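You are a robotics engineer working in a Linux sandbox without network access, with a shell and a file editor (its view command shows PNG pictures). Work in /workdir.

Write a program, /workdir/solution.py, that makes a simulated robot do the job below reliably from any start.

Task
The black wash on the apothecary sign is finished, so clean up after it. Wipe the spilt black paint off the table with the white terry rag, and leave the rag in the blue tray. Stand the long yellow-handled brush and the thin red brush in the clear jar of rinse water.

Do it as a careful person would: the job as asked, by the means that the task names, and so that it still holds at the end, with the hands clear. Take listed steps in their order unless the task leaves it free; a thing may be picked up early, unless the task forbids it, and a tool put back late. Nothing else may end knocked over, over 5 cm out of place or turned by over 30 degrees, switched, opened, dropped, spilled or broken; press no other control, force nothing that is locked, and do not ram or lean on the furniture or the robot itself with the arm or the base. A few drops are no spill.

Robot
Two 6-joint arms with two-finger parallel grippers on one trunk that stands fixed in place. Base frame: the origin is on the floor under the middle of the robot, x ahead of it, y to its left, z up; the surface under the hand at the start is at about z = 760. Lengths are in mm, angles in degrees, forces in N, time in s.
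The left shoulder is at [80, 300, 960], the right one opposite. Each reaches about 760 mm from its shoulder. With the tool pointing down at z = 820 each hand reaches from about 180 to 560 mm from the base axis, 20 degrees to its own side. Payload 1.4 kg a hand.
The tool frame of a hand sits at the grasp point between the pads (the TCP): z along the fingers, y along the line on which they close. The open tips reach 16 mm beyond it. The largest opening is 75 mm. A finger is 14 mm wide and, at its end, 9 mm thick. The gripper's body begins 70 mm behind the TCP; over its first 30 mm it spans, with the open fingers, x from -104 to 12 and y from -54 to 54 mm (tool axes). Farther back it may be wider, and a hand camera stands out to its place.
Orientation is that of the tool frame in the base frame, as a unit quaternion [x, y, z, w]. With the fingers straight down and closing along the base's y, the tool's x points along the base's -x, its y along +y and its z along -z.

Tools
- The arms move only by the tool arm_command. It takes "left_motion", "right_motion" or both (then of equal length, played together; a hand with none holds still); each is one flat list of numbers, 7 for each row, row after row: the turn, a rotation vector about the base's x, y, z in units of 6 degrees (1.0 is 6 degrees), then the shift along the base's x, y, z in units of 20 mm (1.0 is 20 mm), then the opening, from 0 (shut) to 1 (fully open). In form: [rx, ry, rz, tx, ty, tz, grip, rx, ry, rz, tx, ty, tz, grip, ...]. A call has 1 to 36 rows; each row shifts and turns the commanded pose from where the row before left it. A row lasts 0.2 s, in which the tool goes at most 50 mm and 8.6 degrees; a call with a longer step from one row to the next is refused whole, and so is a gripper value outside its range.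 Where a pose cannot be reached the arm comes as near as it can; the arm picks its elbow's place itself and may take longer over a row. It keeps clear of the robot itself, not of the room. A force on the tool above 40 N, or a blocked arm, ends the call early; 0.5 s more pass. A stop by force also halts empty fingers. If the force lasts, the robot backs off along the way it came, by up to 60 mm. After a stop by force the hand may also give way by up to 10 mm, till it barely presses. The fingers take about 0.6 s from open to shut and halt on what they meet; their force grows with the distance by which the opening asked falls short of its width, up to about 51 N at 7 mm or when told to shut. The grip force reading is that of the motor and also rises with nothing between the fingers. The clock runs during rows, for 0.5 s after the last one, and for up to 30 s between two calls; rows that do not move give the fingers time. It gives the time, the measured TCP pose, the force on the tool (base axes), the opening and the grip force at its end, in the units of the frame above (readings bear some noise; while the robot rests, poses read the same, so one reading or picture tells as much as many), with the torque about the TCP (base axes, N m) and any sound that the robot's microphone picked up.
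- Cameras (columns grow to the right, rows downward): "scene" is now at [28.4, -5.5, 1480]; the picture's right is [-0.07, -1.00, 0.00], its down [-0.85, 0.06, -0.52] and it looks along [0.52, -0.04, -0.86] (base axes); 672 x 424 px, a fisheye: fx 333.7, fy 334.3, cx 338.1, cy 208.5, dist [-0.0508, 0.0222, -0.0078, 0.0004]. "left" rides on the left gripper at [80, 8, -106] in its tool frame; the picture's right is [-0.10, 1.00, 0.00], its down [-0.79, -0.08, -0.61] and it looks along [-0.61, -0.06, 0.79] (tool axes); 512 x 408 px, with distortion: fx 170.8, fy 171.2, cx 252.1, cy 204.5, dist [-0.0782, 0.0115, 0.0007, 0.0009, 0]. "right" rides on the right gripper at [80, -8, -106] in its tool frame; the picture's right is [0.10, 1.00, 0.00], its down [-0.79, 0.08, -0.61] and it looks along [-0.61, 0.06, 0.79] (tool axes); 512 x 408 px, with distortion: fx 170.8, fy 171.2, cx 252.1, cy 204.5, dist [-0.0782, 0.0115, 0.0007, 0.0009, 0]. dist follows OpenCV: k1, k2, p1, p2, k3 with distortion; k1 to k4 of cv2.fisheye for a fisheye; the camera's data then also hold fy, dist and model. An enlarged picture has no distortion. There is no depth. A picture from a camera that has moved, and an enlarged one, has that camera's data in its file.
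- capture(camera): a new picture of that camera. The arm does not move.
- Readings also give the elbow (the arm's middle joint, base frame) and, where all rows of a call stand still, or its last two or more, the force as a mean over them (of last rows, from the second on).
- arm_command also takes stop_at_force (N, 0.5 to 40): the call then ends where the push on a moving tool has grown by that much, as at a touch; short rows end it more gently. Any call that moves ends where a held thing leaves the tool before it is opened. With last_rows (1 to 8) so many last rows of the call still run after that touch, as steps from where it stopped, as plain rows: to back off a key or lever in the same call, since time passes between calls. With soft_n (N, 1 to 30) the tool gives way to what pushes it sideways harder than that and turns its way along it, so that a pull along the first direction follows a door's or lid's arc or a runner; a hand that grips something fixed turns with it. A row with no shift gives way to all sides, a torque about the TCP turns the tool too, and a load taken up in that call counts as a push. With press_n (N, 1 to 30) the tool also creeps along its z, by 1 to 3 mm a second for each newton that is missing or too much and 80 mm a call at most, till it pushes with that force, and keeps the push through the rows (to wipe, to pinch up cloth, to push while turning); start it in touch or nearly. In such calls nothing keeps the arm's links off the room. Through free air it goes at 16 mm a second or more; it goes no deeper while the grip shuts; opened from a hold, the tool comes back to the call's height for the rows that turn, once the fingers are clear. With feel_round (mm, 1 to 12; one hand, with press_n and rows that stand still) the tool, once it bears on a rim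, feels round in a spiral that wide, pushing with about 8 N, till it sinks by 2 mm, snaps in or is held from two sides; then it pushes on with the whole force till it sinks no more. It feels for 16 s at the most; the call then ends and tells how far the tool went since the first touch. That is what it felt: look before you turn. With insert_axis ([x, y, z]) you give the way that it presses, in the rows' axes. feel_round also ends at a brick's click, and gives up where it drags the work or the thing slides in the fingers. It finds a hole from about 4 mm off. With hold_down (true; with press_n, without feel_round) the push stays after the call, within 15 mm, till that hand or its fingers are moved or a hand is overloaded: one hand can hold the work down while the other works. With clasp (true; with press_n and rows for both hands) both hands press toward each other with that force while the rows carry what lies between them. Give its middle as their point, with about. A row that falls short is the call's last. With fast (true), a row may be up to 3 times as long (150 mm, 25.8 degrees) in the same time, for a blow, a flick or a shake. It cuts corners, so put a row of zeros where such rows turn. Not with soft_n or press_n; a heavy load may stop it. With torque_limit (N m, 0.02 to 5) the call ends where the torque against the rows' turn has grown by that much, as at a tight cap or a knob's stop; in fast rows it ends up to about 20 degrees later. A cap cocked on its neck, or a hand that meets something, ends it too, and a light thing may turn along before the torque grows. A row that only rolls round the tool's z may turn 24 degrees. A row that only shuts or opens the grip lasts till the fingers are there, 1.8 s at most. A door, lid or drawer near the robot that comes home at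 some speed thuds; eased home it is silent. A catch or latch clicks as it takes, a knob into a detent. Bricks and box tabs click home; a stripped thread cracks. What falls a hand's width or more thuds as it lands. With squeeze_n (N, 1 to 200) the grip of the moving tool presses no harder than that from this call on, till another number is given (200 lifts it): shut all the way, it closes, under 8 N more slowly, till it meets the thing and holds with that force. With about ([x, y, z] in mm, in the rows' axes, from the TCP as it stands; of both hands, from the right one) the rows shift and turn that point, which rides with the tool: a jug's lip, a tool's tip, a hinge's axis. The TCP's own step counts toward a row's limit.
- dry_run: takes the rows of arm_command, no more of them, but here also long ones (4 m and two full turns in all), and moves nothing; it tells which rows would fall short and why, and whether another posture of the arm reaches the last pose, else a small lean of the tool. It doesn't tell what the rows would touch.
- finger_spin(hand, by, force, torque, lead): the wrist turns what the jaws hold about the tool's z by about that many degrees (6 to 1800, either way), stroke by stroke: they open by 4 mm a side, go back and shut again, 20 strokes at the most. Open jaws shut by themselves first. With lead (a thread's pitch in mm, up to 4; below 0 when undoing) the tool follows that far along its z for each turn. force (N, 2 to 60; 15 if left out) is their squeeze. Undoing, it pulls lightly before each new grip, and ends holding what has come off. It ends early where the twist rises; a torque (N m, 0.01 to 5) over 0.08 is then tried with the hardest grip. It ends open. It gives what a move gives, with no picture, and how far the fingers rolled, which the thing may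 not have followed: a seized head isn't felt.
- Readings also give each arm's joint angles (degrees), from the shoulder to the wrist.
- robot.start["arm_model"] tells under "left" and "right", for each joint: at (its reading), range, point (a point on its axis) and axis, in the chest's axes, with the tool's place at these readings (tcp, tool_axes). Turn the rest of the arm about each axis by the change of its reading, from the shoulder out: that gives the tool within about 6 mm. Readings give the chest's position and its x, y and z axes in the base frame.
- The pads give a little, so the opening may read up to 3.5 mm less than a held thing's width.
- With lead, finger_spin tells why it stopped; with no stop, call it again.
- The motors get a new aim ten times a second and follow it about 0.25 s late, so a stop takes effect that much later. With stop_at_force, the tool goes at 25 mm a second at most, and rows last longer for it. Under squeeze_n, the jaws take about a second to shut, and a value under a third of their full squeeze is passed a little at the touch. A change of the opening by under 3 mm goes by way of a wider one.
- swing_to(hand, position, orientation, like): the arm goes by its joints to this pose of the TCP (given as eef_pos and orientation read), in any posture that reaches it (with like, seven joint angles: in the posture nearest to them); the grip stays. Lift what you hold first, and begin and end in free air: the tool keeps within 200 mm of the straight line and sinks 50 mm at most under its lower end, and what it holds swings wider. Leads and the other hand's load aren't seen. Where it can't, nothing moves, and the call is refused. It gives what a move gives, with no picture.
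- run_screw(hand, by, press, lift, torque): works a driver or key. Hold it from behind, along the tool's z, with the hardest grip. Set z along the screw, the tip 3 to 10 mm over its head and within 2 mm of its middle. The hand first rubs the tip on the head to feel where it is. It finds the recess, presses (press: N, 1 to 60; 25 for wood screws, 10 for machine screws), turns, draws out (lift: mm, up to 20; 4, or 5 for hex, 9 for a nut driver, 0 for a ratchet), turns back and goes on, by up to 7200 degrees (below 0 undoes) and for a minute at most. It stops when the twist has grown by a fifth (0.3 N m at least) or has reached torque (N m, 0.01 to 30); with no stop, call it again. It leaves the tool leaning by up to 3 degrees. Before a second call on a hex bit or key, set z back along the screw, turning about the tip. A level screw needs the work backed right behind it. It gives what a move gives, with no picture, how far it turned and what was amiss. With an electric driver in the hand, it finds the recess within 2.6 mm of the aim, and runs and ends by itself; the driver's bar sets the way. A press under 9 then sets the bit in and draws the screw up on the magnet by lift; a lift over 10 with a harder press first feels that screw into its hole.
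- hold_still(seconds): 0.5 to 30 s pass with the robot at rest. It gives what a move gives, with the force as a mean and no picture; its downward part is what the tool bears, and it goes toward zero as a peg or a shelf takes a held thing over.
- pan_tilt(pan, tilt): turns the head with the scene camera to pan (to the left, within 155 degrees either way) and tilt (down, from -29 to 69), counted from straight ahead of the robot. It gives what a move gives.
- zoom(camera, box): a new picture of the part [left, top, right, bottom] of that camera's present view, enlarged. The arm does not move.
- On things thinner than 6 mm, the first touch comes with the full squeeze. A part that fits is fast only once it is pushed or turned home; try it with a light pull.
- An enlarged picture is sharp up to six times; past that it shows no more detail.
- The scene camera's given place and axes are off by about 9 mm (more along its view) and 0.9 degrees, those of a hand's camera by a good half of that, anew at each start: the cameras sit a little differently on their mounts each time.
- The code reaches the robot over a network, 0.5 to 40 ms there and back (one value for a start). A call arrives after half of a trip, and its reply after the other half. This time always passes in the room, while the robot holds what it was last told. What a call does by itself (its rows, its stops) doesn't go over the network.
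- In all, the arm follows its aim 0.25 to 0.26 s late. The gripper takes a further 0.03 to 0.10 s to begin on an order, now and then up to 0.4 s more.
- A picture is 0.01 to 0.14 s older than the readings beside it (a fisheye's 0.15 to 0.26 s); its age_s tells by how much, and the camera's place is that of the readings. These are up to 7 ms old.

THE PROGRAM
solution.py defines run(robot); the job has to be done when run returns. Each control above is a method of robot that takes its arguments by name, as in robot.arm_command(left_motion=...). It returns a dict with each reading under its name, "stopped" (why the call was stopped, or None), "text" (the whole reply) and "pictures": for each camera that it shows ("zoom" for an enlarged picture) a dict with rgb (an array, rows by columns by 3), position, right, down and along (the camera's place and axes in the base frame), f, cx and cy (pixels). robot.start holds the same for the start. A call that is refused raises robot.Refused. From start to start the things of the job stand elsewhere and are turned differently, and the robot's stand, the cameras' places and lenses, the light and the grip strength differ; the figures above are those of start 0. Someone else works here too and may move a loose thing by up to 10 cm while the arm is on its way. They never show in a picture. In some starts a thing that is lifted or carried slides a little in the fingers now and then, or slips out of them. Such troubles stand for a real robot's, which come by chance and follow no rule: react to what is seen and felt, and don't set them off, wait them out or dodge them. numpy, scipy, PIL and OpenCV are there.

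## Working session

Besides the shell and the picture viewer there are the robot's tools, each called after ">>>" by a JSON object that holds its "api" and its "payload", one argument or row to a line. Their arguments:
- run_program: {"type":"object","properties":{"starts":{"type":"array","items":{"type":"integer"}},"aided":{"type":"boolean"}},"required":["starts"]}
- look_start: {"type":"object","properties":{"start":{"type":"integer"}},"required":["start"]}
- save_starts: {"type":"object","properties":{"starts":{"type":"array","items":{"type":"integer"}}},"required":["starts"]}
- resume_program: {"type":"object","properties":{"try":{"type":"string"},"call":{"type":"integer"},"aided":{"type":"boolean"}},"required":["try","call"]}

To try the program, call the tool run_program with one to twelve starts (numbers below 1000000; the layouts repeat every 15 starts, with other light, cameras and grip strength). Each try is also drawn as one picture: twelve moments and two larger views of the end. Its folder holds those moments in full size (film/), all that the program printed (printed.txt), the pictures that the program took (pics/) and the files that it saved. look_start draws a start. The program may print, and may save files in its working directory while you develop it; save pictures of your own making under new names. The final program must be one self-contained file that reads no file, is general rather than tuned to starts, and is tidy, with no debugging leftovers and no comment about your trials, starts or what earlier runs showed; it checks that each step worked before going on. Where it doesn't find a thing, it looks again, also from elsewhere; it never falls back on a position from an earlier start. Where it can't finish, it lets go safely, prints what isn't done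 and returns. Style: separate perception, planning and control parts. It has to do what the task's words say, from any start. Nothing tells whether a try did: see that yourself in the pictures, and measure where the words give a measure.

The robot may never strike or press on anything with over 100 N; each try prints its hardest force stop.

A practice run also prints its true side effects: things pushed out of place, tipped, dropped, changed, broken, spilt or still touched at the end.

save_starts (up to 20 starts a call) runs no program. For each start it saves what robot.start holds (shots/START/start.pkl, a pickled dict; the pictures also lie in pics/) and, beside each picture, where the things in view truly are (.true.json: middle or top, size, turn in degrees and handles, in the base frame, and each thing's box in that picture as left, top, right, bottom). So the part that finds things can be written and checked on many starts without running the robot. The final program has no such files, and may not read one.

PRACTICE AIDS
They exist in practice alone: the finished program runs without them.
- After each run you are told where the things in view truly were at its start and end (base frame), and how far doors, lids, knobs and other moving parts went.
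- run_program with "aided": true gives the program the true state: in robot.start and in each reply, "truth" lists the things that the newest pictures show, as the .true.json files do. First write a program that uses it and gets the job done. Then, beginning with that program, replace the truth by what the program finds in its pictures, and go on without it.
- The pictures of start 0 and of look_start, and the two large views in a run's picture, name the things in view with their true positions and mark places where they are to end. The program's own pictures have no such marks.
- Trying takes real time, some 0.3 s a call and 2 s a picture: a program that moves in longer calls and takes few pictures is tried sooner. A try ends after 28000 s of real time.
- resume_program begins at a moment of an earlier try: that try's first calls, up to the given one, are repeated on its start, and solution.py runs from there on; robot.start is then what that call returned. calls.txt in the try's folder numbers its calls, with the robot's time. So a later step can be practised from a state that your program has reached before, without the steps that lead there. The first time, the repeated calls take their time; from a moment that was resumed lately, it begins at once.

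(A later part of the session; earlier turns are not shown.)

```bash
cd /workdir && cut -c1-230 runs/011_start7/log.txt; ls runs; ls runs/011_start7/pics | head -80
```

```text
     truth terry rag {'centre': [657.0, 80.0, 769.0], 'corners': [[701.0, 157.0, 766.0], [620.0, 157.0, 764.0], [602.0, 29.0, 764.0], [672.0, -6.0, 778.0]], 'top_z': 793.0}
     truth flat paint brush {'centre': [588.0, -346.0, 767.0], 'yaw': 63.0, 'tilt': 11, 'foot_top_z': [756.0, 779.0]}
     truth water jar {'centre': [371.0, -266.0, 825.0], 'yaw': 7.0, 'tilt': 0, 'foot_top_z': [760.0, 890.0]}
     truth detail brush {'centre': [495.0, 200.0, 763.0], 'yaw': 98.0, 'tilt': 0, 'foot_top_z': [760.0, 766.0]}
     truth sorting tray {'centre': [326.0, -97.0, 772.0], 'yaw': 179.0, 'tilt': 0, 'foot_top_z': [760.0, 785.0]}
== survey
== clear_view
    plan_route -> array(2, 6)
  #3 t=6 left travel at [ 84.2 607.  949.4] tipz 933.6 lag [-2.5  1.7  0.9] [0.1 0.2 0.2] w 75.0 F [1.6, 5.8, 1.0]
    plan_route -> array(2, 6)
  #4 t=10 right travel at [  85.2 -604.7  946.9] tipz 931.0 lag [-1.5  0.6 -1.6] [0.3 0.3 0. ] w 74.9 F [0.9, -4.0, 0.8]
  #5 capture {'camera': 'scene'}
  #6 zoom {'camera': 'scene', 'box': [102, 91, 366, 355]}
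  #7 zoom {'camera': 'scene', 'box': [309, 91, 573, 355]}
    jar_guesses -> [[ 375. -267.  760.], [ 705. -258.  760.]]
== locate_jar [[ 375. -267.  760.], [ 705. -258.  760.]]
  #8 zoom {'camera': 'scene', 'box': [400, 177, 506, 283]}
    fit_jar -> [ 374. -266.  760.]
    find_standing_brush yellow brush -> None
    find_standing_brush red brush -> None
    find_tray -> [[332.4 -98.  760. ], [ 1. -0.  0.]]
    find_spill -> Patch([501.5 -49.  760. ] az 112 n 1095)
    find_rag -> Patch([658.1  83.1 760. ] az 87 n 5531)
    find_lying_brush yellow brush -> Stick(tip [ 664.1 -197.8  767. ] dir [47.3 88.1  0. ] az 62 scale 0.98 match 1.00)
    find_lying_brush red brush -> Stick(tip [481.4 290.  763. ] dir [-14.  99.   0.] az 98 scale 1.0 match 0.99)
== take_rag
    plan_pinch -> Move(left cost 0.38 p [648.5  83.6 778.8] q [-22.2  73.4  38.9  32.3  11.5 -15.6])
    plan_pinch -> NO_MOVE
== approach Move(left cost 0.38 p [648.5  83.6 778.8] q [-22.2  73.4  38.9  32.3  11.5 -15.6]) 66.0
    plan_route -> array(2, 6)
  #9 t=19 left travel at [581.3  87.7 872.2] tipz 859.4 lag [-1.   0.8  5.6] [-0.3  0.1 -0.2] w 65.8 F [-1.6, 0.0, 0.5]
== expect_unmoved rag jar
  #10 capture {'camera': 'scene'}
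    has_moved -> False
    has_moved -> False
  #11 t=21 left glide at [648.2  80.5 814.4] tipz 801.8 lag [-0.3 -3.1  5.6] [-0.2 -0.8  0.3] w 65.8 F [-12.2, 4.8, 1.3]
     truth terry rag {'centre': [657.0, 81.0, 769.0], 'corners': [[702.0, 158.0, 766.0], [621.0, 160.0, 764.0], [601.0, 23.0, 764.0], [674.0, -6.0, 779.0]], 'top_z': 790.0}
     truth terry rag {'centre': [657.0, 82.0, 768.0], 'corners': [[707.0, 159.0, 766.0], [626.0, 167.0, 764.0], [602.0, 11.0, 765.0], [680.0, -7.0, 779.0]], 'top_z': 784.0}
     truth terry rag {'centre': [657.0, 82.0, 768.0], 'corners': [[707.0, 159.0, 766.0], [626.0, 167.0, 764.0], [602.0, 10.0, 765.0], [680.0, -7.0, 779.0]], 'top_z': 785.0}
  #14 t=24 left lower at [650.1  82.2 799. ] tipz 786.3 lag [ 0.9 -3.4 11.2] [ 0.1 -1.   0.2] w 65.8 F [-1.9, -0.9, 1.5]
     truth terry rag {'centre': [657.0, 82.0, 767.0], 'corners': [[708.0, 159.0, 766.0], [627.0, 168.0, 764.0], [603.0, 9.0, 765.0], [680.0, -7.0, 779.0]], 'top_z': 784.0}
  #15 t=26 left set_opening at [649.5  82.5 793.7] tipz 780.9 lag [ 0.3 -3.1  5.9] [-0.1 -0.4  0.1] w 0.0 F [-6.2, 2.0, 1.2]
     truth terry rag {'centre': [651.0, 84.0, 766.0], 'corners': [[702.0, 161.0, 766.0], [622.0, 172.0, 764.0], [598.0, 10.0, 765.0], [677.0, -5.0, 777.0]], 'top_z': 783.0}
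  #16 t=28 left glide at [582.7  88.6 860.5] tipz 847.5 lag [ 0.4  1.7 -6.1] [ 0.3  1.2 -0.4] w 0.0 F [8.1, -3.8, 0.2]
!! setback in take_rag the fingers missed the rag
== take_brush yellow brush
    plan_brush yellow brush Stick(tip [ 664.1 -197.8  767. ] dir [47.3 88.1  0. ] az 62 scale 0.98 match 1.00) -> Move(right cost 0.82 p [ 571.1 -371.2  775.7] q [-16.4  61.8  60.8  54.9  11.7 102.1])
== approach Move(right cost 0.82 p [ 571.1 -371.2  775.7] q [-16.4  61.8  60.8  54.9  11.7 102.1]) 34.0
    plan_route -> array(2, 6)
  #17 t=32 right travel at [ 565.6 -382.5  832.8] tipz 817.1 lag [-0.1 -1.2  3.4] [-0.5 -0.1  0.4] w 34.1 F [-5.3, 1.5, 1.4]
== expect_unmoved yellow brush jar
  #18 capture {'camera': 'scene'}
    has_moved -> False
    has_moved -> False
  #19 capture {'camera': 'right'}
    find_handle yellow brush Stick(tip [ 664.1 -197.8  767. ] dir [47.3 88.1  0. ] az 62 scale 0.98 match 1.00) -> [[ 569.2 -370.3  767. ], [0.4 0.9 0. ]]
  #20 t=34 right glide at [ 572.2 -373.9  802.2] tipz 786.5 lag [ 3.  -3.6  6.5] [-0.4 -0.6 -0.1] w 34.1 F [-2.9, 0.7, 2.0]
  #25 t=37 right lower at [ 569.6 -369.9  777.3] tipz 761.7 lag [ 2.4 -2.1 16.6] [-0.2 -0.9 -0.2] w 34.2 F [-3.5, -0.3, 4.6]
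     truth flat paint brush {'centre': [585.0, -345.0, 767.0], 'yaw': 63.0, 'tilt': 11, 'foot_top_z': [756.0, 778.0]}
     truth flat paint brush {'centre': [578.0, -349.0, 827.0], 'yaw': 63.0, 'tilt': 9, 'foot_top_z': [818.0, 836.0]}
  #27 t=41 right glide at [ 563.  -377.2  838.9] tipz 823.2 lag [ -1.3   3.4 -10.5] [ 0.5  1.6 -0.1] w 7.4 F [4.7, -1.3, -2.0]
== stand_brush right
    plan_stand yellow brush Stick(tip [190.7   0.   49.4] dir [97.8  0.  20.8] az 0 scale 0.98 match 1.00) -> Move(right cost 0.53 p [ 386.5 -274.2  960.8] q [-17.3 -17.7 150.7 -14.   51.5 -17.5])
== approach Move(right cost 0.53 p [ 386.5 -274.2  960.8] q [-17.3 -17.7 150.7 -14.   51.5 -17.5])
    plan_route -> array(2, 6)
     truth flat paint brush {'centre': [395.0, -270.0, 1104.0], 'yaw': 167.0, 'tilt': 85, 'foot_top_z': [939.0, 1268.0]}
  #28 t=48 right travel at [ 395.9 -276.7 1134.6] tipz 1129.7 lag [ 1.8 -1.3 -1.2] [ 0.3  0.6 -0.4] w 7.4 F [2.8, -0.6, 2.2]
== look_at_hold right
  #29 zoom {'camera': 'scene', 'box': [362, 28, 607, 274]}
    find_carried_brush yellow brush Stick(tip [190.7   0.   49.4] dir [97.8  0.  20.8] az 0 scale 0.98 match 1.00) -> Stick(tip [195.3   0.7  50.5] dir [97.9 -0.2 20.5] az -0 scale 1.0 match 0.99)
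    plan_stand yellow brush Stick(tip [195.3   0.7  50.5] dir [97.9 -0.2 20.5] az -0 scale 1.0 match 0.99) -> Move(right cost 0.56 p [ 387.2 -275.7  965.4] q [-17.7 -18.1 149.8 -12.8  51.8 -17.4])
== expect_unmoved jar
  #30 capture {'camera': 'scene'}
    has_moved -> False
     truth flat paint brush {'centre': [395.0, -270.0, 1104.0], 'yaw': 167.0, 'tilt': 85, 'foot_top_z': [940.0, 1268.0]}
  #31 t=49 right glide at [ 395.7 -276.8 1134.9] tipz 1130.0 lag [ 0.9  0.1 -5.5] [ 0.   0.4 -0.2] w 7.4 F [-0.9, 1.9, -3.6]
     truth flat paint brush {'centre': [393.0, -269.0, 1039.0], 'yaw': 167.0, 'tilt': 85, 'foot_top_z': [874.0, 1203.0]}
  #32 t=51 right glide at [ 393.4 -276.  1069.1] tipz 1064.2 lag [ 1.6  0.4 -1.3] [ 0.1  0.4 -0. ] w 7.4 F [1.4, -0.7, 2.0]
     truth flat paint brush {'centre': [389.0, -269.0, 971.0], 'yaw': 168.0, 'tilt': 85, 'foot_top_z': [807.0, 1136.0]}
  #33 t=53 right glide at [ 387.7 -275.4 1002.4] tipz 997.6 lag [-1.   0.5  2. ] [-0.1 -0.  -0.1] w 7.4 F [1.1, -0.6, 1.8]
     truth flat paint brush {'centre': [388.0, -268.0, 964.0], 'yaw': 168.0, 'tilt': 85, 'foot_top_z': [799.0, 1128.0]}
     truth flat paint brush {'centre': [388.0, -268.0, 957.0], 'yaw': 168.0, 'tilt': 85, 'foot_top_z': [792.0, 1121.0]}
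     truth flat paint brush {'centre': [389.0, -269.0, 950.0], 'yaw': 168.0, 'tilt': 85, 'foot_top_z': [785.0, 1114.0]}
     truth flat paint brush {'centre': [389.0, -269.0, 943.0], 'yaw': 168.0, 'tilt': 85, 'foot_top_z': [778.0, 1107.0]}
     truth flat paint brush {'centre': [390.0, -269.0, 936.0], 'yaw': 168.0, 'tilt': 85, 'foot_top_z': [771.0, 1100.0]}
  #38 t=57 right lower at [ 388.7 -275.4  966.4] tipz 961.6 lag [0.8 1.4 1. ] [-0.3 -0.4 -0. ] w 7.4 F [-1.2, -0.1, 2.7]
== look_at_hold right
  #39 zoom {'camera': 'scene', 'box': [385, 110, 550, 275]}
    find_carried_brush yellow brush Stick(tip [195.3   0.7  50.5] dir [97.9 -0.2 20.5] az -0 scale 1.0 match 0.99) -> Stick(tip [193.1   4.7  49.5] dir [98.   1.5 19.8] az 1 scale 1.0 match 0.99)
     truth flat paint brush {'centre': [418.0, -264.0, 907.0], 'yaw': 178.0, 'tilt': 58, 'foot_top_z': [764.0, 1050.0]}
  #40 t=59 right set_opening at [ 388.6 -275.9  966.4] tipz 961.6 lag [0.7 0.9 1. ] [-0.1 -0.2 -0.1] w 36.3 F [-0.1, -0.2, 2.0]
  #41 t=61 right glide at [ 338.8 -313.2  999.6] tipz 994.7 lag [-0.2  1.7 -5.2] [ 0.5  0.8 -0.3] w 36.3 F [1.2, 2.6, -2.0]
== survey
== clear_view
    plan_route -> array(2, 6)
  #42 t=67 left travel at [ 87.9 608.9 949. ] tipz 933.2 lag [1.2 3.6 0.5] [0.1 0.2 0.1] w 0.0 F [0.9, 3.9, -0.3]
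    plan_route -> array(2, 6)
  #43 t=72 right travel at [  88.2 -602.8  948.1] tipz 932.3 lag [ 1.5  2.5 -0.4] [-0.4 -0.3  0.3] w 36.3 F [-0.2, 3.4, -1.6]
  #44 capture {'camera': 'scene'}
  #45 zoom {'camera': 'scene', 'box': [102, 91, 366, 355]}
  #46 zoom {'camera': 'scene', 'box': [309, 91, 573, 355]}
    jar_guesses -> [[ 372. -264.  760.], [ 702. -258.  760.]]
== locate_jar [[ 372. -264.  760.], [ 702. -258.  760.]]
  #47 zoom {'camera': 'scene', 'box': [399, 178, 505, 284]}
    fit_jar -> [ 375. -266.  760.]
    find_standing_brush yellow brush -> Stick(tip [ 327. -260.  765.] dir [-57.9   2.  -81.5] az 178 scale 1.0 match 0.99)
    find_standing_brush red brush -> None
    find_tray -> [[332.4 -98.  760. ], [ 1. -0.  0.]]
    find_rag -> Patch([648.8  85.5 760. ] az 82 n 6426)
    find_lying_brush yellow brush -> None
    find_lying_brush red brush -> Stick(tip [481.5 290.  763. ] dir [-13.9  99.    0. ] az 98 scale 1.0 match 0.99)
== take_brush red brush
    plan_brush red brush Stick(tip [481.5 290.  763. ] dir [-13.9  99.    0. ] az 98 scale 1.0 match 0.99) -> Move(left cost 2.17 p [501.7 146.4 776. ] q [-23.8  60.   61.2  58.8   0.   58.2])
== approach Move(left cost 2.17 p [501.7 146.4 776. ] q [-23.8  60.   61.2  58.8   0.   58.2]) 34.0
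    plan_route -> array(3, 6)
  #48 t=81 left travel at [499.1 147.6 835.7] tipz 819.7 lag [-2.6  1.2  4.7] [ 0.1 -0.1  0.2] w 34.4 F [-6.0, 3.2, -0.8]
== expect_unmoved red brush jar
  #49 capture {'camera': 'scene'}
    has_moved -> False
    has_moved -> False
  #50 capture {'camera': 'left'}
    find_handle red brush Stick(tip [481.5 290.  763. ] dir [-13.9  99.    0. ] az 98 scale 1.0 match 0.99) -> [[498.3 145.7 763. ], [-0.2  1.   0. ]]
  #51 t=82 left glide at [499.4 144.7 803.1] tipz 787.1 lag [ 1.1 -1.   7.1] [-0.3 -0.7 -0.1] w 34.4 F [1.3, 0.2, 1.5]
  #56 t=86 left lower at [499.6 145.6 776.8] tipz 760.8 lag [ 3.4 -1.5 15.8] [-0.2 -1.2 -0.2] w 34.0 F [-4.7, 1.7, 6.1]
     truth detail brush {'centre': [498.0, 200.0, 763.0], 'yaw': 97.0, 'tilt': 0, 'foot_top_z': [760.0, 766.0]}
     truth detail brush {'centre': [494.0, 201.0, 828.0], 'yaw': 97.0, 'tilt': 2, 'foot_top_z': [824.0, 832.0]}
  #58 t=90 left glide at [497.7 146.4 843.3] tipz 827.3 lag [-0.6  0.7 -7.7] [ 0.5  0.8 -0.1] w 3.2 F [-5.4, 2.7, -2.0]
== stand_brush left
    plan_stand red brush Stick(tip [145.  -0.  13.] dir [100.   0.   0.] az 0 scale 1.0 match 0.99) -> Move(left cost 2.17 p [ 384.3 -262.8  929.9] q [-49.3  54.1  76.6 -32.5 -47.    0.4])
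== approach Move(left cost 2.17 p [ 384.3 -262.8  929.9] q [-49.3  54.1  76.6 -32.5 -47.    0.4])
    plan_route -> array(3, 6)
     truth detail brush {'centre': [394.0, -275.0, 1025.0], 'yaw': 100.0, 'tilt': 83, 'foot_top_z': [936.0, 1115.0]}
  #59 t=97 left travel at [ 390.  -267.3 1094.5] tipz 1093.1 lag [0.8 1.5 9.6] [-0.5 -0.3  0.7] w 3.5 F [0.6, -1.1, 1.8]
== look_at_hold left
  #60 zoom {'camera': 'scene', 'box': [392, 106, 560, 273]}
    find_carried_brush red brush Stick(tip [145.  -0.  13.] dir [100.   0.   0.] az 0 scale 1.0 match 0.99) -> Stick(tip [157.9  12.5   6.4] dir [99.8  6.3 -1.2] az 4 scale 1.0 match 0.98)
    plan_stand red brush Stick(tip [157.9  12.5   6.4] dir [99.8  6.3 -1.2] az 4 scale 1.0 match 0.98) -> Move(left cost 1.79 p [ 382.5 -268.7  927.8] q [-49.6  55.7  74.9 -33.4 -46.7  -4.1])
== expect_unmoved jar
  #61 capture {'camera': 'scene'}
    has_moved -> False
     truth detail brush {'centre': [390.0, -282.0, 1035.0], 'yaw': 122.0, 'tilt': 83, 'foot_top_z': [945.0, 1125.0]}
  #62 t=98 left glide at [ 389.  -273.3 1103.7] tipz 1102.4 lag [1.7 1.4 5.9] [-0.3 -0.8  0.3] w 3.5 F [-8.5, 9.8, -3.8]
     truth detail brush {'centre': [388.0, -279.0, 953.0], 'yaw': 124.0, 'tilt': 81, 'foot_top_z': [864.0, 1042.0]}
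  #63 t=100 left glide at [ 387.6 -273.4 1023. ] tipz 1021.4 lag [ 2.2 -1.1 -6.8] [0.9 0.2 0.3] w 3.5 F [3.9, -4.6, 1.1]
     truth flat paint brush {'centre': [417.0, -262.0, 905.0], 'yaw': 179.0, 'tilt': 58, 'foot_top_z': [762.0, 1048.0]}
     truth detail brush {'centre': [386.0, -278.0, 903.0], 'yaw': 122.0, 'tilt': 83, 'foot_top_z': [813.0, 993.0]}
  #64 t=102 left glide at [ 384.6 -271.3  971.8] tipz 970.5 lag [ 1.2 -1.4 10. ] [-0.4 -0.9  0.3] w 3.5 F [2.1, -1.4, 2.5]
     truth detail brush {'centre': [384.0, -277.0, 896.0], 'yaw': 124.0, 'tilt': 82, 'foot_top_z': [806.0, 985.0]}
     truth detail brush {'centre': [383.0, -275.0, 888.0], 'yaw': 125.0, 'tilt': 82, 'foot_top_z': [798.0, 978.0]}
     truth detail brush {'centre': [383.0, -275.0, 882.0], 'yaw': 125.0, 'tilt': 82, 'foot_top_z': [792.0, 971.0]}
     truth detail brush {'centre': [383.0, -275.0, 875.0], 'yaw': 125.0, 'tilt': 82, 'foot_top_z': [785.0, 964.0]}
     truth detail brush {'centre': [382.0, -274.0, 866.0], 'yaw': 125.0, 'tilt': 82, 'foot_top_z': [777.0, 956.0]}
     truth detail brush {'centre': [381.0, -275.0, 859.0], 'yaw': 126.0, 'tilt': 82, 'foot_top_z': [770.0, 949.0]}
  #70 t=106 left lower at [ 382.  -268.2  927.7] tipz 926.3 lag [-1.4 -1.8  7.9] [-0.5 -0.7 -0.1] w 3.5 F [-3.9, 2.9, 2.3]
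== look_at_hold left
  #71 zoom {'camera': 'scene', 'box': [405, 168, 511, 274]}
    find_carried_brush red brush Stick(tip [157.9  12.5   6.4] dir [99.8  6.3 -1.2] az 4 scale 1.0 match 0.98) -> Stick(tip [169.3  39.   25.1] dir [96.8 21.8 12.6] az 13 scale 1.0 match 0.91)
     truth flat paint brush {'centre': [420.0, -265.0, 905.0], 'yaw': 173.0, 'tilt': 58, 'foot_top_z': [762.0, 1048.0]}
     truth water jar {'centre': [374.0, -264.0, 825.0], 'yaw': 3.0, 'tilt': 0, 'foot_top_z': [760.0, 890.0]}
     truth detail brush {'centre': [382.0, -289.0, 850.0], 'yaw': 103.0, 'tilt': 71, 'foot_top_z': [763.0, 936.0]}
  #72 t=108 left set_opening at [ 381.2 -268.8  928.5] tipz 927.1 lag [-2.2 -2.4  8.7] [-0.6 -0.8 -0.1] w 36.5 F [0.4, 1.6, 1.4]
     truth flat paint brush {'centre': [421.0, -256.0, 907.0], 'yaw': -178.0, 'tilt': 68, 'foot_top_z': [762.0, 1053.0]}
     truth water jar {'centre': [375.0, -264.0, 825.0], 'yaw': 5.0, 'tilt': 0, 'foot_top_z': [760.0, 890.0]}
     truth detail brush {'centre': [384.0, -290.0, 849.0], 'yaw': 104.0, 'tilt': 71, 'foot_top_z': [763.0, 936.0]}
  #73 t=109 left glide at [ 389.  -204.4  938.4] tipz 936.7 lag [-2.1 -2.3 -7.5] [0.8 0.8 0.3] w 36.5 F [3.9, -4.2, -1.7]
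== survey
== clear_view
    plan_route -> array(2, 6)
  #75 t=118 left travel at [ 85.1 604.8 944.1] tipz 928.3 lag [-1.6 -0.5 -4.4] [-0.1 -0.3  0. ] w 36.5 F [0.6, 2.0, 0.1]
  #76 capture {'camera': 'scene'}
  #77 zoom {'camera': 'scene', 'box': [102, 91, 366, 355]}
  #78 zoom {'camera': 'scene', 'box': [309, 91, 573, 355]}
    jar_guesses -> [[ 375. -261.  760.], [ 699. -258.  760.]]
== locate_jar [[ 375. -261.  760.], [ 699. -258.  760.]]
  #79 zoom {'camera': 'scene', 'box': [397, 177, 504, 283]}
    fit_jar -> [ 379. -264.  760.]
    find_standing_brush yellow brush -> Stick(tip [ 331. -264.  765.] dir [-57.8  -3.7 -81.5] az -176 scale 1.0 match 0.98)
    find_standing_brush red brush -> Stick(tip [ 373. -258.  765.] dir [-11.9  34.1 -93.2] az 109 scale 1.0 match 0.99)
    find_tray -> [[332.4 -98.  760. ], [ 1. -0.  0.]]
    find_rag -> Patch([648.8  85.6 760. ] az 82 n 6427)
    find_lying_brush yellow brush -> None
    find_lying_brush red brush -> Stick(tip [ 537.  -450.9  763. ] dir [ 63.7 -77.    0. ] az -50 scale 1.04 match 0.90)
003_start0
004_start1
005_start0
006_start0
007_start0
008_start0
008_start30
009_start1
009_start11
009_start12
009_start13
009_start2
009_start3
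009_start4
009_start5
009_start6
009_start7
009_start8
009_start9
010_start6
010_start7
011_start13
011_start7
000_left.json
000_left.png
000_right.json
000_right.png
000_scene.json
000_scene.png
006_scene.json
006_scene.png
007_zoom.json
007_zoom.png
008_zoom.json
008_zoom.png
009_zoom.json
009_zoom.png
012_scene.json
012_scene.png
022_scene.json
022_scene.png
023_right.json
023_right.png
035_zoom.json
035_zoom.png
036_scene.json
036_scene.png
046_zoom.json
046_zoom.png
053_scene.json
053_scene.png
054_zoom.json
054_zoom.png
055_zoom.json
055_zoom.png
056_zoom.json
056_zoom.png
059_scene.json
059_scene.png
060_left.json
060_left.png
072_zoom.json
072_zoom.png
073_scene.json
073_scene.png
084_zoom.json
084_zoom.png
091_scene.json
091_scene.png
092_zoom.json
092_zoom.png
093_zoom.json
093_zoom.png
094_zoom.json
094_zoom.png
```

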